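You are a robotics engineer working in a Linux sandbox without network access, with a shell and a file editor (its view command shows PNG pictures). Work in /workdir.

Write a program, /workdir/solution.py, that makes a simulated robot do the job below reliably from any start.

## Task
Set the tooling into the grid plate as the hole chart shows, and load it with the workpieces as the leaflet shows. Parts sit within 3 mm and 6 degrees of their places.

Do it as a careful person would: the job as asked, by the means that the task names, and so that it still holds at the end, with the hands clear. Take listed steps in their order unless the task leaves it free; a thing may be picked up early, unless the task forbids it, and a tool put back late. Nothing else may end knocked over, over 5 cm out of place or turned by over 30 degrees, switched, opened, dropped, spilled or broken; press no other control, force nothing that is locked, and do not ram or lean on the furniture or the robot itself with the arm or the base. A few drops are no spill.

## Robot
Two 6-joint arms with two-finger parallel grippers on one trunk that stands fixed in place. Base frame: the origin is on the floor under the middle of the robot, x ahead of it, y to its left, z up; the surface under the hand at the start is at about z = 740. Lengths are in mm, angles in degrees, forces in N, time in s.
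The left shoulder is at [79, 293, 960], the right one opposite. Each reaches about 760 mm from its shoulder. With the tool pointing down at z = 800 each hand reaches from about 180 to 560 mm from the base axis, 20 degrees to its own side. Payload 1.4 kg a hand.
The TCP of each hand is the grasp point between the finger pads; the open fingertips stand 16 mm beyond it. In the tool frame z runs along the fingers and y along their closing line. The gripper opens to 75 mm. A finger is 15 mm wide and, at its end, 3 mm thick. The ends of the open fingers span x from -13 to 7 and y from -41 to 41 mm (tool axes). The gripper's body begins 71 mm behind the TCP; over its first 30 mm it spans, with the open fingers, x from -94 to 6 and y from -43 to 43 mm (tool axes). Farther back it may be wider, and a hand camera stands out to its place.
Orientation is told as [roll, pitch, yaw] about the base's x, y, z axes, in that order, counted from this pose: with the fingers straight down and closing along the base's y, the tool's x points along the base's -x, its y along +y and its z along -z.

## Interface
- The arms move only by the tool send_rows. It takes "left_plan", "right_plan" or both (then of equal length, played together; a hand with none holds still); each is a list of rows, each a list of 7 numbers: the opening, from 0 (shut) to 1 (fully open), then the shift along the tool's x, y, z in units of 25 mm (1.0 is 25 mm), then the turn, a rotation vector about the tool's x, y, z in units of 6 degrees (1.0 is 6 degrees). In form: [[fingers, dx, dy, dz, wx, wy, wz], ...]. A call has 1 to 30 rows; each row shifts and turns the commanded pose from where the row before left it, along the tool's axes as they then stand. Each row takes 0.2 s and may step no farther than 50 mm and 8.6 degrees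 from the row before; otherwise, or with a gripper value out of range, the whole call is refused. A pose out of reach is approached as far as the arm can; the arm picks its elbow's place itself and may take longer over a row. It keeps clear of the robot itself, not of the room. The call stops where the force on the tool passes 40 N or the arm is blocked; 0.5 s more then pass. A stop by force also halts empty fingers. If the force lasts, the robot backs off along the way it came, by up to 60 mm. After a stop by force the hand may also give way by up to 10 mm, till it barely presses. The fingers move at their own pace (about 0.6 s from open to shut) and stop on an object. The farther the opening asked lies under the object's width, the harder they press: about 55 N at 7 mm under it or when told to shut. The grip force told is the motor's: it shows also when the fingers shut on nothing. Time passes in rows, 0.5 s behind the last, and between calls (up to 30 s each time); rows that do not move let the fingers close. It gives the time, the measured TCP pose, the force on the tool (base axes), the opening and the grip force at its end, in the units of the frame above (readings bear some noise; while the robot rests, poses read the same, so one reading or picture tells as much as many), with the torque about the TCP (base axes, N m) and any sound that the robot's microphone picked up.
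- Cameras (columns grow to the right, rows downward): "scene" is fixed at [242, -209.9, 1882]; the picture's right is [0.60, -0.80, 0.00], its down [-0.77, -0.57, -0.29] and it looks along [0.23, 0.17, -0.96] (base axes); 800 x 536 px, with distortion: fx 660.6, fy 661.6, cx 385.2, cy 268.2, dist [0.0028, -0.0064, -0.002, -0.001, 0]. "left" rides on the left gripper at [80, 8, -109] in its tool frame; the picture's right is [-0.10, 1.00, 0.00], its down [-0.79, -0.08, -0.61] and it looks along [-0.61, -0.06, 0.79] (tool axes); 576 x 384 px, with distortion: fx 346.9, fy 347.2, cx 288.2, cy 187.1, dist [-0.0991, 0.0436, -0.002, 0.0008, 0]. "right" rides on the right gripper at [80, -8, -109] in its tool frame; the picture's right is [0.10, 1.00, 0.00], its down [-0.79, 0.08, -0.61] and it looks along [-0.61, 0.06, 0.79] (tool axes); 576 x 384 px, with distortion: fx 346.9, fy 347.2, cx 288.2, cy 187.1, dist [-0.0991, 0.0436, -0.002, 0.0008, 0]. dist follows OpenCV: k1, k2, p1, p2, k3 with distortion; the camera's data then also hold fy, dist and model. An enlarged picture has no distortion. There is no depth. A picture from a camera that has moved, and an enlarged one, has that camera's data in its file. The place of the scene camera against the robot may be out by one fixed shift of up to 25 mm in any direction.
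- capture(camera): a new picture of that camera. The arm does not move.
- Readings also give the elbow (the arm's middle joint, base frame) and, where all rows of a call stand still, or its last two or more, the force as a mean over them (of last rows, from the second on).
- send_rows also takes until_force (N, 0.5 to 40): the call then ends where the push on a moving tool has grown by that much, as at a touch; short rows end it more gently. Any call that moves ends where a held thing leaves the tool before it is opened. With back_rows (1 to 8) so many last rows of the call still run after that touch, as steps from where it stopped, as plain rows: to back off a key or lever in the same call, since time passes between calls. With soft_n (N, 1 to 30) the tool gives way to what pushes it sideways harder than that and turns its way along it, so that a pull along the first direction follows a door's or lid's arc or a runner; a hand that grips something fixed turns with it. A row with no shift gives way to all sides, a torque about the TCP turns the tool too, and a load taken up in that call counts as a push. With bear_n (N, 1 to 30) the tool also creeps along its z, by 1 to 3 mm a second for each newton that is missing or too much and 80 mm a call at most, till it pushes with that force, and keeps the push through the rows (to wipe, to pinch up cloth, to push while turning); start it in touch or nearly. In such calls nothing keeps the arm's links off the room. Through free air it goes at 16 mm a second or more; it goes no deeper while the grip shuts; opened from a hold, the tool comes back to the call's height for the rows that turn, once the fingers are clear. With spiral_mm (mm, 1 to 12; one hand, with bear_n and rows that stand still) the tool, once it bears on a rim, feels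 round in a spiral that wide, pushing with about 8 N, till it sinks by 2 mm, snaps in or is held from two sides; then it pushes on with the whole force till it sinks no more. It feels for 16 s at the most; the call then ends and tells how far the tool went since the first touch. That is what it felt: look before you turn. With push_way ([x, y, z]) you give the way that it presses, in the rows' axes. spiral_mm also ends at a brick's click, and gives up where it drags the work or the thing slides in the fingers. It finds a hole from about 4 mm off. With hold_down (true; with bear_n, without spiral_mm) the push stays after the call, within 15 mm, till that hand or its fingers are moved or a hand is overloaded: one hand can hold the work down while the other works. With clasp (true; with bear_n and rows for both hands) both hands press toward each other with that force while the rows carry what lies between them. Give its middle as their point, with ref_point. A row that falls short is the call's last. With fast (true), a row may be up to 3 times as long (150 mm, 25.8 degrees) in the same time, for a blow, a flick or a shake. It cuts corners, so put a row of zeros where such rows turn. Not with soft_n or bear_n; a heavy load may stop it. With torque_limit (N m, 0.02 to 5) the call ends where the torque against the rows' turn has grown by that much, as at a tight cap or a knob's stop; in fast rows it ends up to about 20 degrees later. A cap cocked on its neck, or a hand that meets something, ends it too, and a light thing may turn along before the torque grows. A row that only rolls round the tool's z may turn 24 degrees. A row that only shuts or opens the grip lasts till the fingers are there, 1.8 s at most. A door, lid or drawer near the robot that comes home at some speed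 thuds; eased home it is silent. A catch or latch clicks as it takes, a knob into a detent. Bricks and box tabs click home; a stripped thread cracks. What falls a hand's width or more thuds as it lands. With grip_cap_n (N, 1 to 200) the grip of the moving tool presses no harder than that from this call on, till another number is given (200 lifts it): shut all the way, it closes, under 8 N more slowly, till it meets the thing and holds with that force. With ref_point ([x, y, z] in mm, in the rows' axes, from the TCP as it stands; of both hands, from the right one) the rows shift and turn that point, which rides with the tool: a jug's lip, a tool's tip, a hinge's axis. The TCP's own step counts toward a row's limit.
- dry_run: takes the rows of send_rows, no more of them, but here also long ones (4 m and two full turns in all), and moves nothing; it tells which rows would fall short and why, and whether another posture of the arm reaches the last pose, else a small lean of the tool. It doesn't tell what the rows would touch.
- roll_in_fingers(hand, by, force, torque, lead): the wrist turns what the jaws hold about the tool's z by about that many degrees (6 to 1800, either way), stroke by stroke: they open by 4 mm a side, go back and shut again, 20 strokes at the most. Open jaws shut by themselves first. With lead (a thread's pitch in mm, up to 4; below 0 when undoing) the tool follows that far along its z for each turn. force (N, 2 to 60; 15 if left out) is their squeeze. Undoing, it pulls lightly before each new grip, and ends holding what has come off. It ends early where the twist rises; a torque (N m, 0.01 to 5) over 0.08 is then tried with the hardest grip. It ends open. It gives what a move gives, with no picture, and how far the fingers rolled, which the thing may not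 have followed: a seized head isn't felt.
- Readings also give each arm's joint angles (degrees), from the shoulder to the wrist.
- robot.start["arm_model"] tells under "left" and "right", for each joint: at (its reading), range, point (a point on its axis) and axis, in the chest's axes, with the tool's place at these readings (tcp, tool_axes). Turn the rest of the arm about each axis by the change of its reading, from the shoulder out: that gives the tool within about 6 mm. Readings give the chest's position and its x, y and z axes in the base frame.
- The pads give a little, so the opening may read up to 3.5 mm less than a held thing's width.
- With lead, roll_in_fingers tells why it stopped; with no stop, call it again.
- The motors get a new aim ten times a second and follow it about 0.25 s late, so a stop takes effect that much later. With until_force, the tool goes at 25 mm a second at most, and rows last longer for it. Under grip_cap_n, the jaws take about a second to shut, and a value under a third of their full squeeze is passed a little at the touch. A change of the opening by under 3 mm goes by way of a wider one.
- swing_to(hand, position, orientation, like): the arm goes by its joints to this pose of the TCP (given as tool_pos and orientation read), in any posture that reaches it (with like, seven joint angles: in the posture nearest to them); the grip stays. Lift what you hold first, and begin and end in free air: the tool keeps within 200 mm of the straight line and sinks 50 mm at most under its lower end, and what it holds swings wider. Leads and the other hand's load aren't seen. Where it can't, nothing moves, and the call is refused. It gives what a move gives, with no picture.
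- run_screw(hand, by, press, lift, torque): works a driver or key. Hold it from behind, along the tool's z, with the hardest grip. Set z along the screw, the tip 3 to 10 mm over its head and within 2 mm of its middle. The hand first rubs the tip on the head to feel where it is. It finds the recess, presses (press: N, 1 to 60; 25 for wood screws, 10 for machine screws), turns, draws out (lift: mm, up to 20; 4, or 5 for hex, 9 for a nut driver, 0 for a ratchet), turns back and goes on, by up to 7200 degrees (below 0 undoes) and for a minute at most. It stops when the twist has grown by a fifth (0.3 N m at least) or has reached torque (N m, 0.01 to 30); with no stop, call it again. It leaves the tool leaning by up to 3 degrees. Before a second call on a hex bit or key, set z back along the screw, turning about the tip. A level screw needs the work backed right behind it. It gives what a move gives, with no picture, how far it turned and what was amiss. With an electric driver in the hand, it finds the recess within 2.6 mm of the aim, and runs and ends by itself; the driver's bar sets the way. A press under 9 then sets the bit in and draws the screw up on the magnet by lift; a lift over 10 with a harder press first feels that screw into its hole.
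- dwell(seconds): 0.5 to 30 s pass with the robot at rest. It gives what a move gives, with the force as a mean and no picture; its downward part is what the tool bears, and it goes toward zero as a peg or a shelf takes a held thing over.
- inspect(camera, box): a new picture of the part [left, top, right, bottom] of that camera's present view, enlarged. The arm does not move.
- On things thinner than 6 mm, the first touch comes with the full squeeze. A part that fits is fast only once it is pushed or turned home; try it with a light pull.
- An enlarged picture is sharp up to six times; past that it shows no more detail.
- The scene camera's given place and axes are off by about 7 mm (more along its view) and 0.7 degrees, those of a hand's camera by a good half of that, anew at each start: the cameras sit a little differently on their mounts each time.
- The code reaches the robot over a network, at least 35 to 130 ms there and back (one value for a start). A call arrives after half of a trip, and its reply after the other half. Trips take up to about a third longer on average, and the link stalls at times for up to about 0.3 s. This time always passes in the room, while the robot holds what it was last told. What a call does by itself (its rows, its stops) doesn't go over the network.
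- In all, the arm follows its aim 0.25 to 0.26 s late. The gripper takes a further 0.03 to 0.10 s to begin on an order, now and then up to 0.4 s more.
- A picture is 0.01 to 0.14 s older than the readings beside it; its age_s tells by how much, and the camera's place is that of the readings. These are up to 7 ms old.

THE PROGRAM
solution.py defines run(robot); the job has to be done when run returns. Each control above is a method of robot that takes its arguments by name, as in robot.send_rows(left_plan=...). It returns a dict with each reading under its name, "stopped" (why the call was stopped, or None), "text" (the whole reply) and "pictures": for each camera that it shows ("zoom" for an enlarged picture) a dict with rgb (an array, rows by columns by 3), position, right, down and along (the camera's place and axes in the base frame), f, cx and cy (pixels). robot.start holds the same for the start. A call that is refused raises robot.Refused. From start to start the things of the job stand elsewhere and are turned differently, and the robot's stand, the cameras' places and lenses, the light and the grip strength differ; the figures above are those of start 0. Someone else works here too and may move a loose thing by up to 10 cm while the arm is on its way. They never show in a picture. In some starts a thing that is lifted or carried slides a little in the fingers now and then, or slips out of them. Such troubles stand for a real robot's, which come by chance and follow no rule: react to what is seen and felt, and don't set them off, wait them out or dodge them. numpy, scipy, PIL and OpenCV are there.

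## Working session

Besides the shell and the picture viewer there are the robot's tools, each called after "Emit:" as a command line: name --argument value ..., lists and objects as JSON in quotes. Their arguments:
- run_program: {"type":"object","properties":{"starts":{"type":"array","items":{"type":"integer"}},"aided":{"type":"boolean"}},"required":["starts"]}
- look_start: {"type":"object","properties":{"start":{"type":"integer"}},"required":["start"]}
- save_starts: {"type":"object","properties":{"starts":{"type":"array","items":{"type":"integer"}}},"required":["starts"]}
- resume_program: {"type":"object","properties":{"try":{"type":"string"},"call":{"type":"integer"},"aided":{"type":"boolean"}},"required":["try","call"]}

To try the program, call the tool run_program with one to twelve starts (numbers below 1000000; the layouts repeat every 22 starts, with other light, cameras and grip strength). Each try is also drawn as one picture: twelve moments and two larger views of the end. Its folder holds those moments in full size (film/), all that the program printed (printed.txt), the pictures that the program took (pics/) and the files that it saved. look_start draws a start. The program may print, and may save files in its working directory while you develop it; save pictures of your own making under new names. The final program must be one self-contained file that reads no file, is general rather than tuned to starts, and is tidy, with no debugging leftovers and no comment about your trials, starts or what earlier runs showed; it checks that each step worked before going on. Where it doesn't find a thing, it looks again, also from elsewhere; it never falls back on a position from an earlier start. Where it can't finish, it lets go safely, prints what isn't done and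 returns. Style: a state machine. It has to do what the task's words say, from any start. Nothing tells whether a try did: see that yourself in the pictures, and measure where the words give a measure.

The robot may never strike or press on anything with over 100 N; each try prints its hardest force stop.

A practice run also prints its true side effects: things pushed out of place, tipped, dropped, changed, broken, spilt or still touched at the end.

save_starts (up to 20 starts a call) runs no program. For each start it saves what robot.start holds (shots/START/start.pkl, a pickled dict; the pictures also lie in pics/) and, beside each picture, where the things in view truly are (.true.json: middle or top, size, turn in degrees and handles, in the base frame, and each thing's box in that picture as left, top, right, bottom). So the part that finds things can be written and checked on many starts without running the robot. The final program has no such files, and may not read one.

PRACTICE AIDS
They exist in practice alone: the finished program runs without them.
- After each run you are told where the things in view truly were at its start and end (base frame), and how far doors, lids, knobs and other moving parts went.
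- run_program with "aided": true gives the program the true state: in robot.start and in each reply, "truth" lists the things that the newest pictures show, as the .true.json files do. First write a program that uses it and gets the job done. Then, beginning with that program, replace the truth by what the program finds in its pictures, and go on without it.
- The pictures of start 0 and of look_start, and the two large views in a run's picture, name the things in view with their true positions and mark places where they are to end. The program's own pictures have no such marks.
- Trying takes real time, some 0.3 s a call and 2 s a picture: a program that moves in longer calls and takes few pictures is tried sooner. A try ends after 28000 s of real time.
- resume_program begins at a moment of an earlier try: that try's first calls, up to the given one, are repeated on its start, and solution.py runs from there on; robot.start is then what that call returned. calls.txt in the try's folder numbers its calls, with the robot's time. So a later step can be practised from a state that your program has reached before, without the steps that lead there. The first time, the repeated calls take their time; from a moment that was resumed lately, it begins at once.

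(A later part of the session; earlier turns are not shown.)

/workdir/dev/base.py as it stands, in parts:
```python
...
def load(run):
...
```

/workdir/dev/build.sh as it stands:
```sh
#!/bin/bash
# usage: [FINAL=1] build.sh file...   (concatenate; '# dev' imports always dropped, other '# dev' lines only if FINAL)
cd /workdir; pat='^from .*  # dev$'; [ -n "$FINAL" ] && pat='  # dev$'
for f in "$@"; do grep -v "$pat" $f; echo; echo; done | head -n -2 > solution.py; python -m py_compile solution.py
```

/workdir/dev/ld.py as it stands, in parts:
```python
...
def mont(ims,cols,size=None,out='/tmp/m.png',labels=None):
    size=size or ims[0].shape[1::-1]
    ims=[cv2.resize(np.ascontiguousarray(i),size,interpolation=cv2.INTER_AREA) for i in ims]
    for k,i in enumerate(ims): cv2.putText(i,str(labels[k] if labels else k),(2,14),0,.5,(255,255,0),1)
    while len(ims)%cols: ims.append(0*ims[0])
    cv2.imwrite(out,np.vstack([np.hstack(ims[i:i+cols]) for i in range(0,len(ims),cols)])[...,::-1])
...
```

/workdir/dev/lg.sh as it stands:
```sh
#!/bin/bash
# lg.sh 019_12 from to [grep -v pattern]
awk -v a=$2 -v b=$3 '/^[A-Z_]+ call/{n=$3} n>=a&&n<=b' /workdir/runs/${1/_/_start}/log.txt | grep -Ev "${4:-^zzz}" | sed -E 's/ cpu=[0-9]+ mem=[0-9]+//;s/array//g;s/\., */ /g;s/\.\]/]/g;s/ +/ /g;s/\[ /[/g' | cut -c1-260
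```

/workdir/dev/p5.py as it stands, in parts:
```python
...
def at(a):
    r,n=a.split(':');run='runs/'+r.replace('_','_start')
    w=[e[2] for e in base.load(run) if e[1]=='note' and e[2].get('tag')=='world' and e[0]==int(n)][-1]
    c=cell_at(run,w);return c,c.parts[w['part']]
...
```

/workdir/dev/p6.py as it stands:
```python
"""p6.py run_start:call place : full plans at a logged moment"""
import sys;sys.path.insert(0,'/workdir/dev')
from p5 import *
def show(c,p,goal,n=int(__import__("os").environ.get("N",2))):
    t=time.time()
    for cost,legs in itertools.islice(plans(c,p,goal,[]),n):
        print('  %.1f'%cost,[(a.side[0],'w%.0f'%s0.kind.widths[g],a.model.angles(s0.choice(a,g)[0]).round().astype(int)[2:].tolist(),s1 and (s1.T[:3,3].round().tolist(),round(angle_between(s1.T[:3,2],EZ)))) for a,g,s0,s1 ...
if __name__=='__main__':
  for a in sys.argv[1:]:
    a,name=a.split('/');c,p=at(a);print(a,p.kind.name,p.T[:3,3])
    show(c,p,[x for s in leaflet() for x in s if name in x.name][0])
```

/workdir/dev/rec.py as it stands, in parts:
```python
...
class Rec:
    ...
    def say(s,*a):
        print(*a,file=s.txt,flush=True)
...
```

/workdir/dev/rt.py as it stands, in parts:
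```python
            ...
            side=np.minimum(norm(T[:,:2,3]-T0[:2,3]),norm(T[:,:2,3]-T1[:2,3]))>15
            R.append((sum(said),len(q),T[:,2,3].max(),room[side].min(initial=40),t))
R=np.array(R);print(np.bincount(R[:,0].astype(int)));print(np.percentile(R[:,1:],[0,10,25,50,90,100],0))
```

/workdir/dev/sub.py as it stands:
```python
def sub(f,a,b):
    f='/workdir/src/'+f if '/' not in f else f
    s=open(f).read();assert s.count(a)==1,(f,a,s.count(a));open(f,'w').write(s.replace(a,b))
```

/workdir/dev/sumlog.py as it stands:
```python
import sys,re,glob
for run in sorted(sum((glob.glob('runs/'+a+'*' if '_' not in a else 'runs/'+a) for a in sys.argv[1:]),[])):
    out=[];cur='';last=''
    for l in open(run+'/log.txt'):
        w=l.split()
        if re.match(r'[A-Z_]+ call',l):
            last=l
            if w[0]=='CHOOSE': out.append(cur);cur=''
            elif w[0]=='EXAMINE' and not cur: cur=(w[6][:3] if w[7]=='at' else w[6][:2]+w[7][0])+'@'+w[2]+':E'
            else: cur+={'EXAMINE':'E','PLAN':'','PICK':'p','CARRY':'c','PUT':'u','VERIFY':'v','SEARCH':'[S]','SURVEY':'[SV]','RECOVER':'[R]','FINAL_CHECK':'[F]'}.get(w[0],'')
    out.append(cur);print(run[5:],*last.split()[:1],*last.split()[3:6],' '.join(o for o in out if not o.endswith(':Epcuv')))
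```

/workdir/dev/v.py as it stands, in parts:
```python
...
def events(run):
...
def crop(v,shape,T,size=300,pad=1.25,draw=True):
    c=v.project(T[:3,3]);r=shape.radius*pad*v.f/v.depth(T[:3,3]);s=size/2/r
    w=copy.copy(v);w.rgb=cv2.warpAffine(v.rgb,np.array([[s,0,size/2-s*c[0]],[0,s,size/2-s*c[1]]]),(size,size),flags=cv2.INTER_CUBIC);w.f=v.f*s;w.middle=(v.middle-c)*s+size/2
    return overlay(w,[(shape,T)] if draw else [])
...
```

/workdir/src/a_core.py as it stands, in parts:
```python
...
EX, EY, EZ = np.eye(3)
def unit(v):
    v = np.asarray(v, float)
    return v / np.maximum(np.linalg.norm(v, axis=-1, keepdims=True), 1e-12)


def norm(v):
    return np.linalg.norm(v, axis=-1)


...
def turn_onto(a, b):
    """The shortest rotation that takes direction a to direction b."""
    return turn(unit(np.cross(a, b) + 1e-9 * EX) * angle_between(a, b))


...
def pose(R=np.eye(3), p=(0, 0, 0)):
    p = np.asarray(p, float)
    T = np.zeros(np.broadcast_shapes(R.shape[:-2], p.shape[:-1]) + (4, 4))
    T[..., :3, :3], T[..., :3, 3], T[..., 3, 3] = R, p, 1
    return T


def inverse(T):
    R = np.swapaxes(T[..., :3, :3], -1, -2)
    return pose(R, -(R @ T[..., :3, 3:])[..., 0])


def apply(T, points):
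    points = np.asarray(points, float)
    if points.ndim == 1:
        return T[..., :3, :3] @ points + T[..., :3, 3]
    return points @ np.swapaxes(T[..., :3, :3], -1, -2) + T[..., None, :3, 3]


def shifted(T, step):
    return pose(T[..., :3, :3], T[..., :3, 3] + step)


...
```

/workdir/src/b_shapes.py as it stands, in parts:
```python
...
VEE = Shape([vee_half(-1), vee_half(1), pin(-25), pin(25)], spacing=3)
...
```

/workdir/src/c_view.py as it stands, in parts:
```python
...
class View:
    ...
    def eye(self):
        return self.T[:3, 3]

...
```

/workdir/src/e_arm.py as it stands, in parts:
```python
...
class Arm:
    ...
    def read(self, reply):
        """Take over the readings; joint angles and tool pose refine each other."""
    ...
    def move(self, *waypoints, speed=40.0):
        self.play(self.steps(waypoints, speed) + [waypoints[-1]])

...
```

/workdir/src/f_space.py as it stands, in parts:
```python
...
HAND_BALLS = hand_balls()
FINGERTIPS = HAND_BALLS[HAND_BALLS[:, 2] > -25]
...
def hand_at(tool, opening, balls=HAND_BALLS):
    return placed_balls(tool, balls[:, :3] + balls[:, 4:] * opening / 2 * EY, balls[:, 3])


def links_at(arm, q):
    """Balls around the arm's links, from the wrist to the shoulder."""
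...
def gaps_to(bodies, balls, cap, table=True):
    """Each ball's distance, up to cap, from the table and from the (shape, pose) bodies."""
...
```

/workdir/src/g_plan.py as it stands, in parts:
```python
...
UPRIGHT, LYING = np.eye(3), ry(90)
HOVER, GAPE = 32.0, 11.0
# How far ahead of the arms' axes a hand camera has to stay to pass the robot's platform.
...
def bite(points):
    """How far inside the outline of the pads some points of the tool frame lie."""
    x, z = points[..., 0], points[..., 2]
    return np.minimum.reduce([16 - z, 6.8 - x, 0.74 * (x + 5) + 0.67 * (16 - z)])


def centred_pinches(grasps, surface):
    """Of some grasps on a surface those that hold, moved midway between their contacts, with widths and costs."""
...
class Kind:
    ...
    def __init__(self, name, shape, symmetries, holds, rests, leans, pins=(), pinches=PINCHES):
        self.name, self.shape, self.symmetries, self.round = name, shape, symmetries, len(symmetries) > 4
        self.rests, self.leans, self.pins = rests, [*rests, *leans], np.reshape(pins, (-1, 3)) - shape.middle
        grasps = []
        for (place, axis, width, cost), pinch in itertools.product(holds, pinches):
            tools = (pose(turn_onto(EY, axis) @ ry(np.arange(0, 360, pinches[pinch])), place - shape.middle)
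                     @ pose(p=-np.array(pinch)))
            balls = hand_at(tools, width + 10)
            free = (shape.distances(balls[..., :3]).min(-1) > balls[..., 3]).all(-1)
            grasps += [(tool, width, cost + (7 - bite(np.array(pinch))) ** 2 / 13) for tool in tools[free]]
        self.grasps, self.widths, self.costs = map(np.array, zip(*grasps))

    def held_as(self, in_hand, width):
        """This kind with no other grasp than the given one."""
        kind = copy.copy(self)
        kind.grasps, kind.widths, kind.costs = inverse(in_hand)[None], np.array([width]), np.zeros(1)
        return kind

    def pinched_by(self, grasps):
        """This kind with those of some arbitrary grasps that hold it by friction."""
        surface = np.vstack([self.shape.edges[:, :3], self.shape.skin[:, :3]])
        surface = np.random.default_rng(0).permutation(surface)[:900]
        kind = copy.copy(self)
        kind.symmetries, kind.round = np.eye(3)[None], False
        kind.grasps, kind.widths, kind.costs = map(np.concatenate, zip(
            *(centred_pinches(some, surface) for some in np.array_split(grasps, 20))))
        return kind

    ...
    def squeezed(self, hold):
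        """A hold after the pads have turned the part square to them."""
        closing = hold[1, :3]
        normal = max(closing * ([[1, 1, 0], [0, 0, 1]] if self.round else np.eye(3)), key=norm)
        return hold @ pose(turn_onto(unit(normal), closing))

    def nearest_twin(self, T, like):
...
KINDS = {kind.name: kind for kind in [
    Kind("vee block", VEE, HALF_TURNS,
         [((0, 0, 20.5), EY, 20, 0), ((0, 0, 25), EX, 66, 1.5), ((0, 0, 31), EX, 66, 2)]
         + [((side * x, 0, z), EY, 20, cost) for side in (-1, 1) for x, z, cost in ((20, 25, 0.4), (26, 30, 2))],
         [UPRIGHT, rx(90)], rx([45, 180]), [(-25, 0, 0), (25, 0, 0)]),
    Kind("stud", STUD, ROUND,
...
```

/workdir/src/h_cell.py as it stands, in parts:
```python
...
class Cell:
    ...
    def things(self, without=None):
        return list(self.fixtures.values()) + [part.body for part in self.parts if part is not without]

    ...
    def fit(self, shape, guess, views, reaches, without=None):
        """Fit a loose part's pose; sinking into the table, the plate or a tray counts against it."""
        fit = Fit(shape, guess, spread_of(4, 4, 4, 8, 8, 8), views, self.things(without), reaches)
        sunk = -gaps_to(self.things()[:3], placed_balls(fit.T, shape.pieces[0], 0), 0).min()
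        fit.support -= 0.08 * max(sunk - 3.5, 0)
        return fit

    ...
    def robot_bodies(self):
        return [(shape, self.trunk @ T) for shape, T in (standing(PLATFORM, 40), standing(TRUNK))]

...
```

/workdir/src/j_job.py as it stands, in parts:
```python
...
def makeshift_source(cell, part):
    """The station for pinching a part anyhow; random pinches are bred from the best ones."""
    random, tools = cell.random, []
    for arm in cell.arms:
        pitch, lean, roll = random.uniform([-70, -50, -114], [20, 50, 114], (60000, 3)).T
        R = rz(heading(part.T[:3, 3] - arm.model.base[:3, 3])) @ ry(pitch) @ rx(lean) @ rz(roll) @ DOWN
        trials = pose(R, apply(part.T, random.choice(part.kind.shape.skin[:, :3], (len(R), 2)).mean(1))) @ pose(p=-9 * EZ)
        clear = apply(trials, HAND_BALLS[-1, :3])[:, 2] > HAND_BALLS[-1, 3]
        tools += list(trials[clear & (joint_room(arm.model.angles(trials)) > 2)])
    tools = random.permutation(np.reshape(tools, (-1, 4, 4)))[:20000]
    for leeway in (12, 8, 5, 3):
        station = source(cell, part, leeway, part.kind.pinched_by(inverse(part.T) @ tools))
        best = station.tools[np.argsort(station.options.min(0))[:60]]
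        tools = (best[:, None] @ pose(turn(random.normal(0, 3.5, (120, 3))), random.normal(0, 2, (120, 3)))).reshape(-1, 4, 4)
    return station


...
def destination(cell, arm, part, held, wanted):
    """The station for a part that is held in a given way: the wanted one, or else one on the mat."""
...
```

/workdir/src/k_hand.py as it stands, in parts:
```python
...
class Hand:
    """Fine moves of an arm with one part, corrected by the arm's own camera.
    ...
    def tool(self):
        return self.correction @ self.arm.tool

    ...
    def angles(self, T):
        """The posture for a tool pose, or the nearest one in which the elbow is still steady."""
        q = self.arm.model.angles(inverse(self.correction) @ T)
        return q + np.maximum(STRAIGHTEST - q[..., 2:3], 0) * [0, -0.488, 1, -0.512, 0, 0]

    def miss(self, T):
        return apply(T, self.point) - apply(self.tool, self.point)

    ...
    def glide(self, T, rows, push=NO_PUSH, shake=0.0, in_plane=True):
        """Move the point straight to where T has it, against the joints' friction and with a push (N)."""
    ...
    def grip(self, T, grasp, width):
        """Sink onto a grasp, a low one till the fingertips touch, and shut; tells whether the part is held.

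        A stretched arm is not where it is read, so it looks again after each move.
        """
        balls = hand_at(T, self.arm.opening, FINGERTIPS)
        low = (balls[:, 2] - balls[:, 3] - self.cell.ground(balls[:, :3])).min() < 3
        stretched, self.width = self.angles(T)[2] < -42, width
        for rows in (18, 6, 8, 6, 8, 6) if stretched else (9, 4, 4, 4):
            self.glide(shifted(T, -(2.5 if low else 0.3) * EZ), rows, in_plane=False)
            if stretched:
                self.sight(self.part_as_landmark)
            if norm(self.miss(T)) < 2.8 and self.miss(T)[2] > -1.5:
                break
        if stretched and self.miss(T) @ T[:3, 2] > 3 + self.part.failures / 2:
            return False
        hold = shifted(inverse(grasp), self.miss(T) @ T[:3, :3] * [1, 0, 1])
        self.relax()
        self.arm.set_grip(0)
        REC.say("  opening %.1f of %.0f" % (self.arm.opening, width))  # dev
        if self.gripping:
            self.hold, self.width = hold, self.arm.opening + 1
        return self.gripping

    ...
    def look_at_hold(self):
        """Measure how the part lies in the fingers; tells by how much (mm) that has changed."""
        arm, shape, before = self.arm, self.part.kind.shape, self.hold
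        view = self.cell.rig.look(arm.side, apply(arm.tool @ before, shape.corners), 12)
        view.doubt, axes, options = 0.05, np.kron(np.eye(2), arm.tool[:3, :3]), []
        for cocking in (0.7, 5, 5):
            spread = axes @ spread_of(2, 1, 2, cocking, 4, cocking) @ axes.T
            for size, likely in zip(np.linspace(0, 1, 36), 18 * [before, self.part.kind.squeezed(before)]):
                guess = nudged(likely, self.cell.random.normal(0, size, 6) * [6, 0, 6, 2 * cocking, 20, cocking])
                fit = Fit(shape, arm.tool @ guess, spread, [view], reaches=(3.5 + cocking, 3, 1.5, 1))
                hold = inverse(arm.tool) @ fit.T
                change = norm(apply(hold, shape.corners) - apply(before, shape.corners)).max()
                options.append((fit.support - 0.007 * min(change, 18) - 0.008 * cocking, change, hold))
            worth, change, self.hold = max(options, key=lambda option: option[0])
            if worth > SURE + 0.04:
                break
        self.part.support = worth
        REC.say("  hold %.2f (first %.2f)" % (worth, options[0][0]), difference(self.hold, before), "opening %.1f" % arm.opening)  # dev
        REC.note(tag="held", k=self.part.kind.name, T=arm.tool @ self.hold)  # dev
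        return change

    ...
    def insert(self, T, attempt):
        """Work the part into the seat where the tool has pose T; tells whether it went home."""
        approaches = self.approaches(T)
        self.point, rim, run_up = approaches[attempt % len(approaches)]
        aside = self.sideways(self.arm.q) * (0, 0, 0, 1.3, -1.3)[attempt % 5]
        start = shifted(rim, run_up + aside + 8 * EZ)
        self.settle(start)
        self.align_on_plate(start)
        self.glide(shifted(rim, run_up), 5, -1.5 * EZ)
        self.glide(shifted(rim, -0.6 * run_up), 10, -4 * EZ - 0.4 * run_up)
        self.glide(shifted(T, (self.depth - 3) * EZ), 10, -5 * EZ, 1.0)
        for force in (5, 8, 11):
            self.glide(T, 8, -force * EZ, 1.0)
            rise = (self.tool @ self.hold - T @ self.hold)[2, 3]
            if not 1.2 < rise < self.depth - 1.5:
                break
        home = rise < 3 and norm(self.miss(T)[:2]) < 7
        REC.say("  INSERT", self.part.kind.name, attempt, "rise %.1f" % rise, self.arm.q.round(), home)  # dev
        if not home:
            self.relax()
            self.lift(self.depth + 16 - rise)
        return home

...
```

```bash
cd /workdir && sed -i 's/^            R.append((sum(said)/            if T[:,2,3].max()>210: print(r,n,p.kind.name,T0[:3,3],T1[:3,3],T[:,2,3].max().round(),np.round(W))\n&/' dev/rt.py && python dev/rt.py 027_149 027_163 027_151 027_152 026_146 026_156 027_162 027_148
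```

```text
027_149 1209 nameplate [  18.6 -314.5   71.9] [-33.   53.3  92.1] 247.0 [[  2.  61. -44. -33. -54. -81.]
 [ 18.  53. -50. -35.  52.  61.]
 [ 18.  69. -50. -35.  52.  61.]]
027_163 362 vee block [111.5 149.5  64.5] [-226.7  -20.6   76.2] 414.0 [[-18.   0. -10. -40.   0.   0.]
 [-50.  36.  19. -97. -10. -11.]]
027_152 480 nameplate [ -18.9 -314.2   67.8] [-36.5  89.7 109.9] 215.0 [[ -38.    0.   20.  -20.   -0.   -0.]
 [  10.   49.  -16.  -19.  -55. -109.]]
026_156 458 shaft [  81.9 -212.4   69.9] [ 41.3  62.1 116.2] 217.0 [[  6.   0.  20. -20.   0.  -0.]
 [  6.  49. -21. -42.  12. -96.]]
027_162 223 shaft [123.8 -98.7  62.2] [-170.  -310.3   85.3] 280.0 [[-22.   0.  11. -53.  -0.  -3.]
 [-22.  30.  11. -53.  -0.  -3.]]
027_162 525 knob nest [-25.5 275.2  71.5] [-48.8 -10.6  96.5] 221.0 [[-36.   0.  20. -20.  -0.  -0.]
 [-36.  69. -50. -64. -42. -42.]]
027_162 622 nameplate [   4.5 -311.1   61.9] [-34.2  64.7 109.1] 216.0 [[ 15.   0.  20. -20.   0.   0.]
 [ 15.  52. -24. -48.  50.  64.]]
[142]
[[  1.   84.8  22.    0.1]
 [  9.  104.9  31.7   0.1]
 [ 12.  112.8  34.9   0.1]
 [ 17.  123.9  39.8   0.1]
 [ 28.  184.   40.    0.1]
 [ 39.  413.9  40.    0.3]]
```

```bash
cd /workdir && cat > /tmp/e.py <<'EOF'
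import sys;sys.path.insert(0,'/workdir/dev')
from sub import sub
sub('src/g_plan.py','''        """A hold after the pads have turned the part square to them."""
        closing = hold[1, :3]
        normal = max(closing * ([[1, 1, 0], [0, 0, 1]] if self.round else np.eye(3)), key=norm)
        return hold @ pose(turn_onto(unit(normal), closing))
''','''        """The holds into which the pads may turn a part as they come to lie flat on it."""
        for normal in hold[1, :3] * ([[1, 1, 0], [0, 0, 1]] if self.round else np.eye(3)):
            if norm(normal) > 0.45:
                T = pose(turn_onto(hold[:3, :3] @ unit(normal), EY), PAD) @ shifted(hold, -PAD)
                yield shifted(T, -T[1, 3] * EY)

    def dent(self, hold, opening):
        """How deep a part would sink into the pads in a hold."""
        points = apply(hold, self.surface)
        return np.mean([np.minimum(bite(points), side * points[:, 1] - opening / 2).max() for side in (1, -1)])
''')
sub('src/g_plan.py','''        surface = np.vstack([self.shape.edges[:, :3], self.shape.skin[:, :3]])
        surface = np.random.default_rng(0).permutation(surface)[:900]
''','')
sub('src/g_plan.py','centred_pinches(some, surface)','centred_pinches(some, self.surface)')
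sub('src/g_plan.py','''        grasps = []
''','''        self.surface = np.random.default_rng(0).permutation(np.vstack([shape.edges[:, :3], shape.skin[:, :3]]))[:900]
        grasps = []
''')
sub('src/g_plan.py','HOVER, GAPE = 32.0, 11.0','PAD, HOVER, GAPE = 9 * EZ, 32.0, 11.0')
EOF
python /tmp/e.py; grep -n "9 \* EZ" src/*.py; sed -i 's/pose(p=-9 \* EZ)/pose(p=-PAD)/' src/j_job.py; sed -i 's/9 \* EZ/PAD/' src/k_hand.py
cat > /tmp/t.py <<'EOF'
import sys;sys.path.insert(0,'/workdir/dev')
from p6 import *
D=collections.defaultdict(list)
for run in sorted(glob.glob('runs/02[5-7]_*')):
    for n,a,V,w in events(run):
        if a['tag']=='held':
            x=V[0][1];D[a['k'].split()[-1]].append((KINDS[a['k']].dent(inverse(x['tool'])@a['T'],x['op']),run[5:].replace('start',''),n))
for k,v in D.items(): print(k,len(v),np.percentile([x[0] for x in v],[0,5,50,95,100]),[('%.1f'%x[0],)+x[1:] for x in v if abs(x[0]-.6)>1.1][:8])
EOF
python /tmp/t.py
```

```text
src/g_plan.py:10:PAD, HOVER, GAPE = 9 * EZ, 32.0, 11.0
src/j_job.py:92:        trials = pose(R, apply(part.T, random.choice(part.kind.shape.skin[:, :3], (len(R), 2)).mean(1))) @ pose(p=-9 * EZ)
src/k_hand.py:26:        self.point, self.correction, self.push = 9 * EZ, pose(), NO_PUSH
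src/k_hand.py:258:        self.hold, self.point = None, 9 * EZ
shaft 73 [-1.2  0.3  0.5  0.6  0.6] [('-1.2', '027_149', 279)]
block 179 [0.  0.1 0.2 0.5 6.3] [('3.0', '027_163', 177), ('6.3', '027_163', 181), ('5.3', '027_163', 185), ('4.6', '027_163', 189), ('4.4', '027_163', 193), ('5.0', '027_163', 197), ('3.4', '027_163', 201)]
stud 226 [0.6 0.7 0.8 0.9 1.1] []
mandrel 117 [0.8 0.8 1.  1.1 1.1] []
nest 62 [0.2 0.2 0.3 0.5 0.6] []
nameplate 54 [0.5 0.5 0.6 0.8 0.9] []
ring 105 [0.6 0.6 0.8 1.2 1.2] []
knob 185 [0.4 0.7 0.8 0.9 1. ] []
```

```bash
cd /workdir && cat > /tmp/e.py <<'EOF'
import sys;sys.path.insert(0,'/workdir/dev')
from sub import sub
sub('src/k_hand.py','''        arm, shape, before = self.arm, self.part.kind.shape, self.hold
''','''        arm, kind, shape, before = self.arm, self.part.kind, self.part.kind.shape, self.hold
''')
sub('src/k_hand.py','18 * [before, self.part.kind.squeezed(before)]','itertools.cycle([before, *kind.squeezed(before)])')
sub('src/k_hand.py','''                options.append((fit.support - 0.007 * min(change, 18) - 0.008 * cocking, change, hold))
''','''                misfit = np.clip(abs(kind.dent(hold, arm.opening) - 0.6) - 1, 0, 3)
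                options.append((fit.support - 0.007 * min(change, 18) - 0.008 * cocking - misfit / 10, change, hold))
''')
sub('src/k_hand.py','''        for force in (5, 8, 11):
            self.glide(T, 8, -force * EZ, 1.0)
            rise = (self.tool @ self.hold - T @ self.hold)[2, 3]
''','''        seated = T @ self.hold
        for force in (5, 8, 11):
            self.glide(T, 8, -force * EZ, 1.0)
            if force > 5:
                self.look_at_hold()
            rise = (self.tool @ self.hold - seated)[2, 3]
''')
EOF
python /tmp/e.py
cat > dev/lh.py <<'EOF'
"""replay look_at_hold for 027_163"""
import sys;sys.path.insert(0,'/workdir/dev')
from p6 import *
run='runs/027_start163';ev=[e for e in events(run) if e[0]<178];L=base.load(run)
c,p=at('027_163:162');arm=c.arms[0]
n,a,V,w=ev[-1];v=mk(run,V[0]);T=V[0][1]['tool']
arm.q=arm.model.angles(T);arm.slack*=0;arm.opening=V[0][1]['op'];c.rig.look=lambda *a:v
e=[e for e in L if e[0]==175 and e[1]!='note'][0];q=arm.q;arm.read(e[3]);h0=inverse(arm.tool)@p.T;arm.q=q;arm.slack*=0
ims=[]
for k in range(4):
    H=Hand(c,arm,p);H.hold=h0;print(H.look_at_hold(),p.support,H.hold[:3,3],H.hold[1,:3]);ims.append(crop(v,VEE,arm.tool@H.hold))
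t=destination(c,arm,p,p.kind.held_as(H.hold,20.3),None);print(t.T,t.costs)
mont(ims,4)
EOF
python dev/lh.py; dev/lg.sh 027_149 250 345 | grep -v 'settle\|align' | cut -c1-200 | head -60
```

```text
25.46272048034152 0.6203729850214582 [-13.2   0.8  43.7] [-0. -1. -0.]
30.867496491723408 0.3958202046171771 [-12.9   0.9  45.8] [-0. -1. -0.]
25.052890002394758 0.2912586407678174 [-14.6   1.   37.9] [-0. -1. -0.]
25.409278977861252 0.6228111077239815 [-13.1   0.8  43.6] [-0. -1.  0.]
[[  -0.4   -0.9    0.  -305. ]
 [   0.9   -0.4    0.  -135. ]
 [   0.     0.     1.    18. ]
 [   0.     0.     0.     1. ]] [[2.3]]
CHOOSE call 250 t=291 
EXAMINE call 250 t=291 shaft at A6-D6
 measure shaft 0.73/0.73 [169.92 -185.01 12.2 ] [3.16 -1.65 -1.23] tilt 90 2
PLAN call 255 t=313 shaft at A6-D6
 plan 31.7 [('right', 'anyhow 0 0 0', ([9 78 -43 -80 6 92]), None)] [inf inf 33.64 31.66]
PICK call 255 t=313 shaft at A6-D6
 sight 0.80 [0.01 -4.33 0.19] 1 q3 -27
 sight 0.78 [-0.48 -5.25 0.42] 1 q3 -27
 sight 0.78 [-0.56 -5.27 0.55] 1 q3 -27
 glide [-0.34 -1.14 5.86] [0.02 -0.03 -0.01] [-9.9 -2.6 4.1]
 sight 0.78 [-0.78 -4.75 1.41] 1 q3 -44
 glide [1.57 -0.53 6.95] [0.19 -0.42 0.01] [-7.3 -1.3 4.3]
 sight 0.78 [-1.08 -4.76 1.06] 1 q3 -45
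 glide [1.81 -1.37 5.77] [0.01 -0.64 -0.13] [-4.1 -0.3 4.2]
 sight 0.67 [-0.02 -3.43 0.98] 1 q3 -45
 glide [3.4 -0.01 6.55] [0.26 -1.24 -0.05] [3.5 1.8 0.6]
 sight 0.62 [0.03 -3.73 0.11] 1 q3 -44
 glide [2.76 -0.78 4.84] [0.07 -0.97 -0.01] [-0.5 -0.6 2.8]
 sight 0.63 [0.26 -2.72 0.37] 1 q3 -44
 glide [2.95 0.37 5.18] [0.08 -1. 0.17] [1.6 0.7 2. ]
 sight 0.66 [0.45 -2.79 0.17] 1 q3 -44
 opening 15.1 of 16
 glide [-3.45 1.36 -0.36] [0.6 0.78 -0.23] [-1.5 0. -1.4]
CARRY call 278 t=351 shaft at A6-D6
 hold 0.38 (first 0.34) [-0.5 -1.34 4.14 -0.08 -0.23 -1.75] opening 18.5
 target [-305. -15. 12] False 0.0
STOP ['carry', 'travel', 'go', 'move', 'play'] stopped in row 1 (right hand): the held thing left the tool; the commanded pose is now the measured one [9. 72. -42. -77. 5. 90]
RECOVER call 280 t=353 shaft at A6-D6
 glide [-1.3 -0.23 -4.24] [-0.03 0.2 -0. ] [5.6 0.7 -2.1]
SEARCH call 285 t=359 shaft at A6-D6
 found shaft [166. -177. 11] 0.69
CHOOSE call 306 t=377 shaft at A6-D6
EXAMINE call 306 t=377 shaft at A6-D6
 measure shaft 0.69/0.69 [166.16 -177.42 11.8 ] [0.2 -0.11 1.27] tilt 90 2
PLAN call 310 t=384 shaft at A6-D6
 plan 32.0 [('right', 'anyhow 0 0 0', ([4 78 -41 -83 -1 -88]), None)] [inf inf 32.35 32.02]
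PICK call 310 t=384 shaft at A6-D6
 sight 0.70 [-0.32 2.33 0.27] 1 q3 -26
 glide [0.75 -0.55 6.01] [-0.01 -0.29 -0.09] [-6.7 -0.8 3.7]
 glide [3.16 -0.52 6.08] [0.01 -0.62 -0.07] [-6.4 -1. 2.2]
 glide [2.79 -0.52 5.47] [0.04 -1.07 -0.06] [1.2 -1. 1.1]
 glide [3.19 -0.52 6.36] [0.03 -0.98 -0.06] [-1.7 -0.6 1.4]
 opening 0.0 of 16
 glide [-1.22 1.49 -2.87] [0. 0.24 0.1 ] [8.4 0.7 -2.4]
EXAMINE call 323 t=411 shaft at A6-D6
 measure shaft 0.71/0.70 [168.28 -176.71 11.84] [2.11 0.71 -0.26] tilt 90 2
PLAN call 327 t=416 shaft at A6-D6
 plan 32.5 [('right', 'anyhow 0 0 0', ([3 79 -43 -82 0 88]), None)] [inf inf 33.82 32.49]
PICK call 327 t=416 shaft at A6-D6
 sight 0.74 [-0.28 -1.44 0.32] 1 q3 -27
 sight 0.72 [0.06 -3.1 0.2 ] 1 q3 -27
 glide [0.81 -0.28 5.55] [0.04 -0.29 0.11] [-7.2 -0.9 2.6]
 sight 0.72 [-0.65 -2.46 0.67] 1 q3 -43
 glide [2.73 0.43 6.21] [0.2 -0.85 0.1 ] [-6.2 0.3 2.5]
 sight 0.72 [-0.74 -2.24 0.45] 1 q3 -44
 glide [1.52 -0.05 5.32] [0.03 -0.7 -0.03] [0.7 -0.6 1.5]
 sight 0.70 [0.04 -2.05 0.43] 1 q3 -44
 glide [2.27 -0.06 5.22] [0.01 -0.76 0. ] [0.1 0.6 2.9]
 sight 0.71 [0.07 -1.94 0.32] 1 q3 -44
 glide [2.26 -0.62 5.26] [-0.09 -0.81 -0.1 ] [0.6 1.2 3.3]
```

View /tmp/m.png

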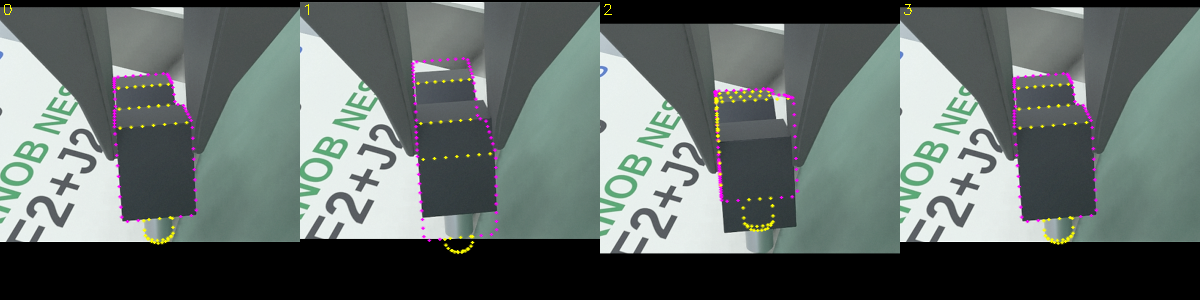

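```bash
cd /workdir && cat > /tmp/e.py <<'EOF'
import sys;sys.path.insert(0,'/workdir/dev')
from sub import sub
sub('src/k_hand.py','for cocking in (0.7, 5, 5):','for cocking in (0.7, 5, 0.7, 5, 0.7):')
sub('src/k_hand.py','''            for size, likely in zip(np.linspace(0, 1, 36), itertools.cycle([before, *kind.squeezed(before)])):
''','''            likely_holds = itertools.cycle([before, *kind.squeezed(before), self.hold])
            for size, likely in zip(np.linspace(0, 1, 36), likely_holds):
''')
EOF
python /tmp/e.py; sed -i 's/range(4)/range(8)/' dev/lh.py; time python dev/lh.py | head -8
for r in 020_83 024_127 025_135; do python dev/sumlog.py ${r%_*} | grep start${r#*_} | cut -c1-250; done
python dev/v.py 027_149:sight:shaft:0:10 027_149:held:shaft:0:3 027_149:meas:shaft:0:1
```

```text
25.638581806774106 0.612776723687215 [-13.3   0.8  43.9] [-0. -1. -0.]
25.485470231655746 0.6208152953747281 [-13.2   0.7  43.8] [-0. -1. -0.]
25.32624204233763 0.6583471864390671 [-13.    0.8  43.5] [-0. -1.  0.]
25.48230699002065 0.623066251354109 [-13.3   0.7  43.9] [-0. -1.  0.]
25.454883625334652 0.6249462588056719 [-13.2   0.7  43.8] [-0. -1. -0.]
25.455735881363246 0.6240637892228563 [-13.3   0.7  43.9] [-0. -1.  0.]
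25.43484669130097 0.6216738621408181 [-13.1   0.8  43.6] [-0. -1. -0.]
25.413543855407916 0.6273126243510183 [-13.3   0.7  43.8] [-0. -1.  0.]
020_start83 FINISH t=1521 cpu=198 mem=263 [SV] stu@223:Epcu[R]cuv man@364:EpcuE[S] man@419:EpcuEpcuv [SV] [SV] sha@725:E sha@729:EpcuEpcuv nam@794:EpcuvE [F]
024_start127 FINISH t=1292 cpu=119 mem=378 [SV] veb@179:EpEpcuv man@356:EpcuEpcuv sha@486:EpcuEpc[R][S] [F]
025_start135 FINISH t=1442 cpu=198 mem=657 [SV][SV] veb@248:Ep[R][S] veb@325:EpcuEpcuEpcuv man@564:EpcuEpcuv blr@708:Ep[R][S] [F]
real	0m6.150s
user	0m6.225s
sys	0m0.120s
```

View /tmp/m.png

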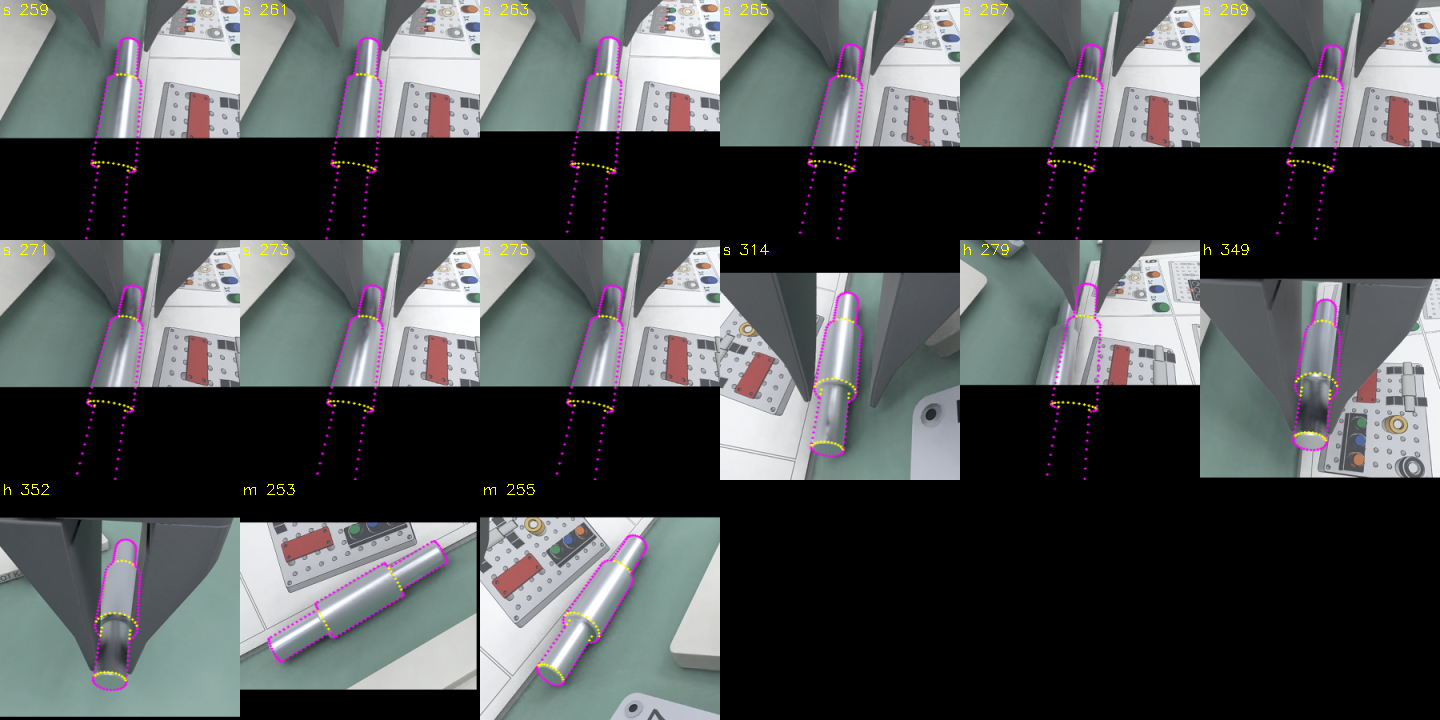

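```bash
cd /workdir && cat > /tmp/e.py <<'EOF'
import sys;sys.path.insert(0,'/workdir/dev')
from sub import sub
sub('src/k_hand.py','''        A stretched arm is not where it is read, so it looks again after each move.
        """
        balls = hand_at(T, self.arm.opening, FINGERTIPS)
''','''        A stretched arm is not where it is read, so it looks again after each move.  Fingers
        that are cramped by something else come closer together once they are around the part.
        """
        balls = hand_at(T, self.arm.opening, FINGERTIPS)
        wide, narrow = gaps_to(self.cell.things(self.part), np.array([balls, hand_at(T, width + 3, FINGERTIPS)]), 1)
''')
sub('src/k_hand.py','''                break
        if stretched and self.miss''','''                break
            if (narrow - wide).max() > 1.5:
                self.arm.grip = width + 3
                REC.say("  narrowed")  # dev
        if stretched and self.miss''')
EOF
python /tmp/e.py; dev/lg.sh 026_158 412 435 | grep -v 'settle\|align' | cut -c1-200 | head -16;  dev/lg.sh 027_149 432 455 | grep -v 'settle\|align' | cut -c1-200 | head -12; grep -h -A1 "^VERIFY" runs/02[67]*/log.txt | grep shown | awk '{for(i=1;i<=NF;i++) if ($i ~ /^0\.[0-9][0-9]$/) {if ($i<0.6) print; break}}' | cut -c1-120
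```

```text
CHOOSE call 412 t=696 mandrel at J6
EXAMINE call 412 t=696 mandrel at F5
 measure mandrel 0.80/0.56 [109.49 131.05 17.13] [-0.25 0.3 0.73] tilt 0 2
PLAN call 416 t=704 mandrel at F5
 plan 3.7 [('right', ([25 -25 29]), ([27 68 -34 -82 5 5]), ([17 39 21 -108 -2 -1]))] [3.67]
PICK call 416 t=704 mandrel at F5
 sight 0.24 [-0.98 -4.77 -6.17] 12 q3 -35
EXAMINE call 420 t=712 mandrel at F5
 measure mandrel 0.80/0.54 [109.37 131.61 18.26] [-0.12 0.56 1.25] tilt 0 2
PLAN call 424 t=720 mandrel at F5
 plan 5.3 [('left', ([25 -25 29]), ([-28 64 -22 -95 4 2]), ([-42 67 -32 -89 -5 -3]))] [5.29]
PICK call 424 t=720 mandrel at F5
 sight 0.77 [-0.17 0.33 -1.33] 1 q3 -23
 glide [-1.03 1.65 -0.98] [0.21 0.31 0.17] [-1.5 0.9 0.6]
 opening 18.5 of 20
 glide [0.81 -1.77 1.18] [-0.08 0. -0.3 ] [-1.3 0.5 -2.1]
CHOOSE call 432 t=575 vee block at A5-A7
EXAMINE call 432 t=575 vee block at D5-D7
 measure vee block 0.77/0.27 [-91.97 143.57 13.43] [0.77 2.1 -0.18] tilt 46 2
PLAN call 438 t=594 vee block at D5-D7
 plan 8.0 [('right', ([50 25 30]), ([36 52 24 -135 1 -53]), ([28 60 -20 -81 -21 -19]))] [8. 8]
PICK call 438 t=594 vee block at D5-D7
 sight 0.74 [-0.07 0.87 0.6 ] 1 q3 28
 sight 0.77 [-0.45 1.43 0.2 ] 1 q3 28
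 glide [-3.98 -14.59 13.13] [-0.22 -0.09 -1.26] [-20.1 -19.1 20.9]
 glide [-4.19 -14.26 13.2 ] [0.06 -0.08 -1.52] [-20.4 -20.5 21.3]
 glide [-4.54 -13.89 12.96] [0.01 -0.11 -1.54] [-18.3 -18.7 17.3]
 glide [-4.27 -13.28 13.41] [0.06 -0.35 -1.59] [-20.3 -20.2 19.7]
  shown stud at D2 0.57 [ 0.1  -0.02  0.11 -0.29 -0.41  0.07]
  shown green knob at F2-J2 0.56 [-2.02  1.56  1.24  0.33  1.88  0.57]
  shown blue knob at F2-J2 0.54 [-0.89 -0.17  0.33  1.3  -0.82 -0.88]
  shown blue knob at F2-J2 0.55 [-1.51  0.16  0.58  0.56 -1.27 -1.16]
  shown green knob at F2-J2 0.56 [-1.46  1.37  0.97  1.48 -1.19  1.2 ]
  shown stud at D2 0.53 [ 0.06 -0.21  0.22 -0.19 -0.34  0.12]
  shown stud at A2 0.59 [-0.13  0.24  0.19  0.19  0.2  -0.12]
  shown green knob at F2-J2 0.59 [-0.96 -0.89  0.36  0.42  1.36 -0.05]
  shown blue knob at F2-J2 0.58 [-1.11 -0.34  0.84  0.54 -1.01 -2.03]
  shown stud at D2 0.58 [ 0.15 -0.08  0.16 -0.16 -0.05 -0.34]
  shown nameplate at A2-D3 0.42 [ 0.76  3.17  4.16 -3.12  0.27  0.77]
  shown blue knob at F2-J2 0.58 [-0.87  0.86  0.31 -1.62 -0.76  0.63]
  shown knob nest at F2-J2 0.31 [-1.47  0.68  0.1   0.91  1.38  2.63]
  shown stud at A2 0.59 [-0.52  0.38  0.2   0.13  0.57 -0.1 ]
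```

```bash
cd /workdir && dev/lg.sh 027_149 438 470 | cut -c1-200 | head -32; cat > /tmp/t.py <<'EOF'
import sys;sys.path.insert(0,'/workdir/dev')
from p6 import *
run='runs/027_start149';L=base.load(run)
c,p=at('027_149:438');arm=c.arms[1]
for e in L:
    if 441<=e[0]<=453 and e[1]=='send_rows':
        arm.read(e[3]);T=arm.tool
        B=[(n,b) for n,b in c.fixtures.items()]+[(q.kind.name,q.body) for q in c.parts]+list(zip('PT',c.robot_bodies()))
        H=np.vstack([hand_at(T,arm.opening),links_at(arm,arm.q)])
        g=sorted([(gaps_to([b],H,50,False).min().round(1),n,gaps_to([b],H,50,False).argmin()) for n,b in B])[:3]
        print(e[0],arm.q,T[:3,3],arm.opening,[(float(a),n,HAND_BALLS[min(i,len(HAND_BALLS)-1)].round().tolist()) for a,n,i in g[:2]],(H[:,2]-H[:,3]).min().round(1))
EOF
python /tmp/t.py; python dev/v.py 027_149:sight:vee:438:4 027_149:meas:vee:432:2
```

```text
PLAN call 438 t=594 vee block at D5-D7
 plan 8.0 [('right', ([50 25 30]), ([36 52 24 -135 1 -53]), ([28 60 -20 -81 -21 -19]))] [8. 8]
PICK call 438 t=594 vee block at D5-D7
 settle [2.69 -0.4 3.22] load 0.0 +0.4
 sight 0.74 [-0.07 0.87 0.6 ] 1 q3 28
 align -2.43
 sight 0.77 [-0.45 1.43 0.2 ] 1 q3 28
 align -0.60
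 glide [-3.98 -14.59 13.13] [-0.22 -0.09 -1.26] [-20.1 -19.1 20.9]
 glide [-4.19 -14.26 13.2 ] [0.06 -0.08 -1.52] [-20.4 -20.5 21.3]
 glide [-4.54 -13.89 12.96] [0.01 -0.11 -1.54] [-18.3 -18.7 17.3]
 glide [-4.27 -13.28 13.41] [0.06 -0.35 -1.59] [-20.3 -20.2 19.7]
 opening 0.0 of 20
 glide [-2.27 2.48 -2.77] [-0.35 0.08 0.35] [0.6 1.1 -2.2]
EXAMINE call 453 t=621 vee block at D5-D7
 measure vee block 0.76/0.31 [-92.36 143.36 13.49] [-0.39 -0.21 -1.21] tilt 46 2
PLAN call 457 t=628 vee block at D5-D7
 plan 10.0 [('right', ([50 25 30]), ([37 52 26 -138 -2 -53]), ([29 58 -16 -87 -22 -19]))] [9.97 9.97]
PICK call 457 t=628 vee block at D5-D7
 settle [4.16 0.48 4.82] load 0.0 -0.0
 sight 0.76 [0.6 0.15 0.51] 1 q3 30
 align -1.42
 glide [-0.75 -2.57 -0.59] [0.07 0.28 -0.48] [-1.6 -1.8 1.8]
 glide [-0.82 -0.34 -0.6 ] [-0.06 0.15 -0.15] [-1.2 -1.1 -0.2]
 opening 19.7 of 20
 glide [-2.07 0.65 -0.05] [0.05 0.51 -0.18] [1.7 1. -5. ]
CARRY call 466 t=649 vee block at D5-D7
 hold 0.81 (first 0.70) [-1.02 -0.27 0.83 -0.05 2.04 0.2 ] opening 19.7
 target [50. 25. 30] True 0.5
PUT call 469 t=653 vee block at D5-D7
 hold 0.80 (first 0.70) [-0.1 0.08 0.12 -0.04 0.01 -0.12] opening 19.7
 approach cost -2.4 way 1, reverse -1.6
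441 [  33.2   46.3   28.4 -133.3    3.6  -51.6] [-118.8  106.1   45.6] 30.8 [(5.300000190734863, 'plate', [-4.0, -2.0, 15.0, 2.0, -1.0]), (13.100000381469727, 'vee block', [5.0, 2.0, 15.0, 2.0, 1.0])] 22.2
443 [  32.9   46.3   28.4 -133.4    3.6  -51.6] [-117.2  104.2   45.9] 30.8 [(5.5, 'plate', [-4.0, -2.0, 15.0, 2.0, -1.0]), (14.800000190734863, 'vee block', [5.0, 2.0, 15.0, 2.0, 1.0])] 22.5
445 [  34.4   48.5   26.4 -134.1    1.3  -52.7] [-113.2  112.9   39.5] 30.7 [(-0.30000001192092896, 'plate', [-4.0, -2.0, 15.0, 2.0, -1.0]), (4.599999904632568, 'vee block', [5.0, 2.0, 15.0, 2.0, 1.0])] 16.2
446 [  34.5   48.6   26.5 -134.4    1.1  -53.1] [-113.2  113.2   39.6] 30.7 [(-0.30000001192092896, 'plate', [-4.0, -2.0, 15.0, 2.0, -1.0]), (4.5, 'vee block', [5.0, 2.0, 15.0, 2.0, 1.0])] 16.3
447 [  34.6   48.5   26.6 -134.5    1.   -53. ] [-113.7  113.4   39.3] 30.7 [(0.20000000298023224, 'plate', [-4.0, -2.0, 15.0, 2.0, -1.0]), (4.199999809265137, 'vee block', [5.0, 2.0, 15.0, 2.0, 1.0])] 16.0
448 [  34.7   48.6   26.7 -134.8    0.8  -53. ] [-113.8  114.    39.8] 30.8 [(0.30000001192092896, 'plate', [-4.0, -2.0, 15.0, 2.0, -1.0]), (4.099999904632568, 'vee block', [5.0, 2.0, 15.0, 2.0, 1.0])] 16.5
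449 [  34.6   48.3   26.9 -134.8    0.6  -52.9] [-114.2  113.1   40.2] 30.7 [(0.699999988079071, 'plate', [-4.0, -2.0, 15.0, 2.0, -1.0]), (5.0, 'vee block', [5.0, 2.0, 15.0, 2.0, 1.0])] 17.0
450 [  34.6   48.3   26.9 -134.8    0.6  -52.9] [-114.2  113.1   40.2] 0.0 [(5.0, 'vee block', [5.0, 2.0, 15.0, 2.0, 1.0]), (8.5, 'plate', [0.0, -2.0, 15.0, 2.0, -1.0])] 27.5
451 [  34.5   48.3   26.9 -134.8    0.7  -52.9] [-114.2  113.1   40.2] 0.0 [(5.0, 'vee block', [5.0, 2.0, 15.0, 2.0, 1.0]), (8.600000381469727, 'plate', [0.0, -2.0, 15.0, 2.0, -1.0])] 27.5
452 [  34.5   48.3   26.9 -134.8    0.7  -52.9] [-114.1  113.1   40.3] 30.9 [(0.6000000238418579, 'plate', [-4.0, -2.0, 15.0, 2.0, -1.0]), (5.099999904632568, 'vee block', [5.0, 2.0, 15.0, 2.0, 1.0])] 17.0
453 [  31.8   42.9   31.1 -133.2    3.3  -51.3] [-115.7   91.1   60. ] 31.0 [(14.600000381469727, 'plate', [5.0, -2.0, 15.0, 2.0, -1.0]), (34.29999923706055, 'vee block', [5.0, 2.0, 15.0, 2.0, 1.0])] 36.6
```

View /tmp/m.png

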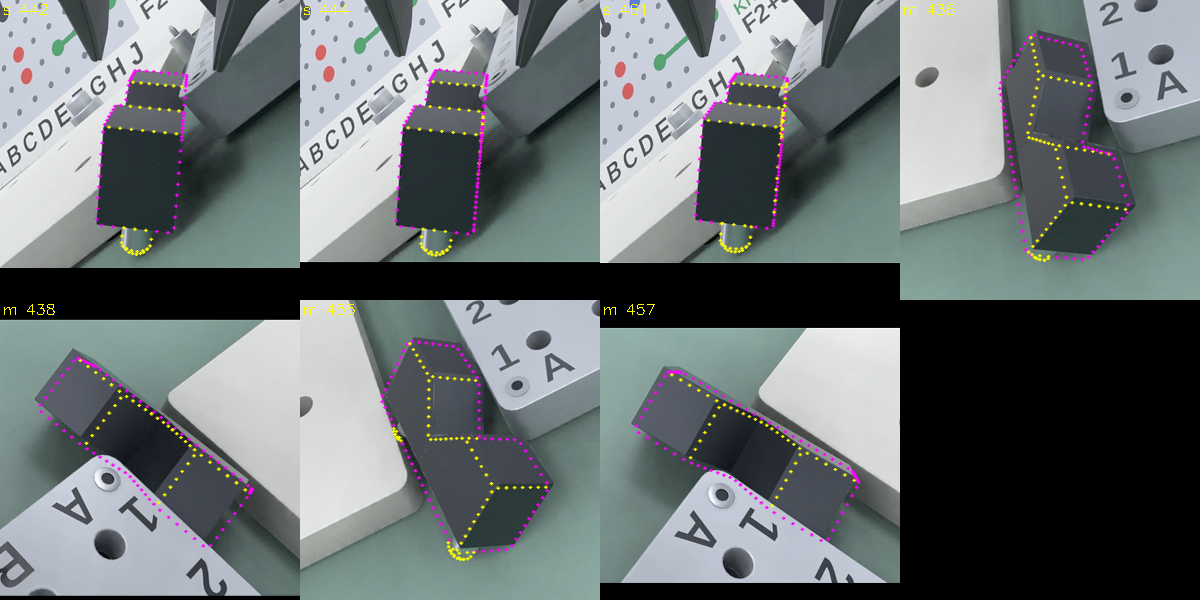

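```bash
cd /workdir && cat > /tmp/e.py <<'EOF'
import sys;sys.path.insert(0,'/workdir/dev')
from sub import sub
sub('src/k_hand.py','''        if stretched and self.miss(T) @ T[:3, 2] > 3 + self.part.failures / 2:
''','''        if max(stretched * self.miss(T) @ T[:3, 2], norm(self.miss(T)) - 7) > 3 + self.part.failures / 2:
''')
EOF
python /tmp/e.py; dev/build.sh src/*.py dev/rec.py; mkdir -p bak/src028 && cp src/*.py bak/src028/; python -c "import solution"
```

```text
(no output)
```

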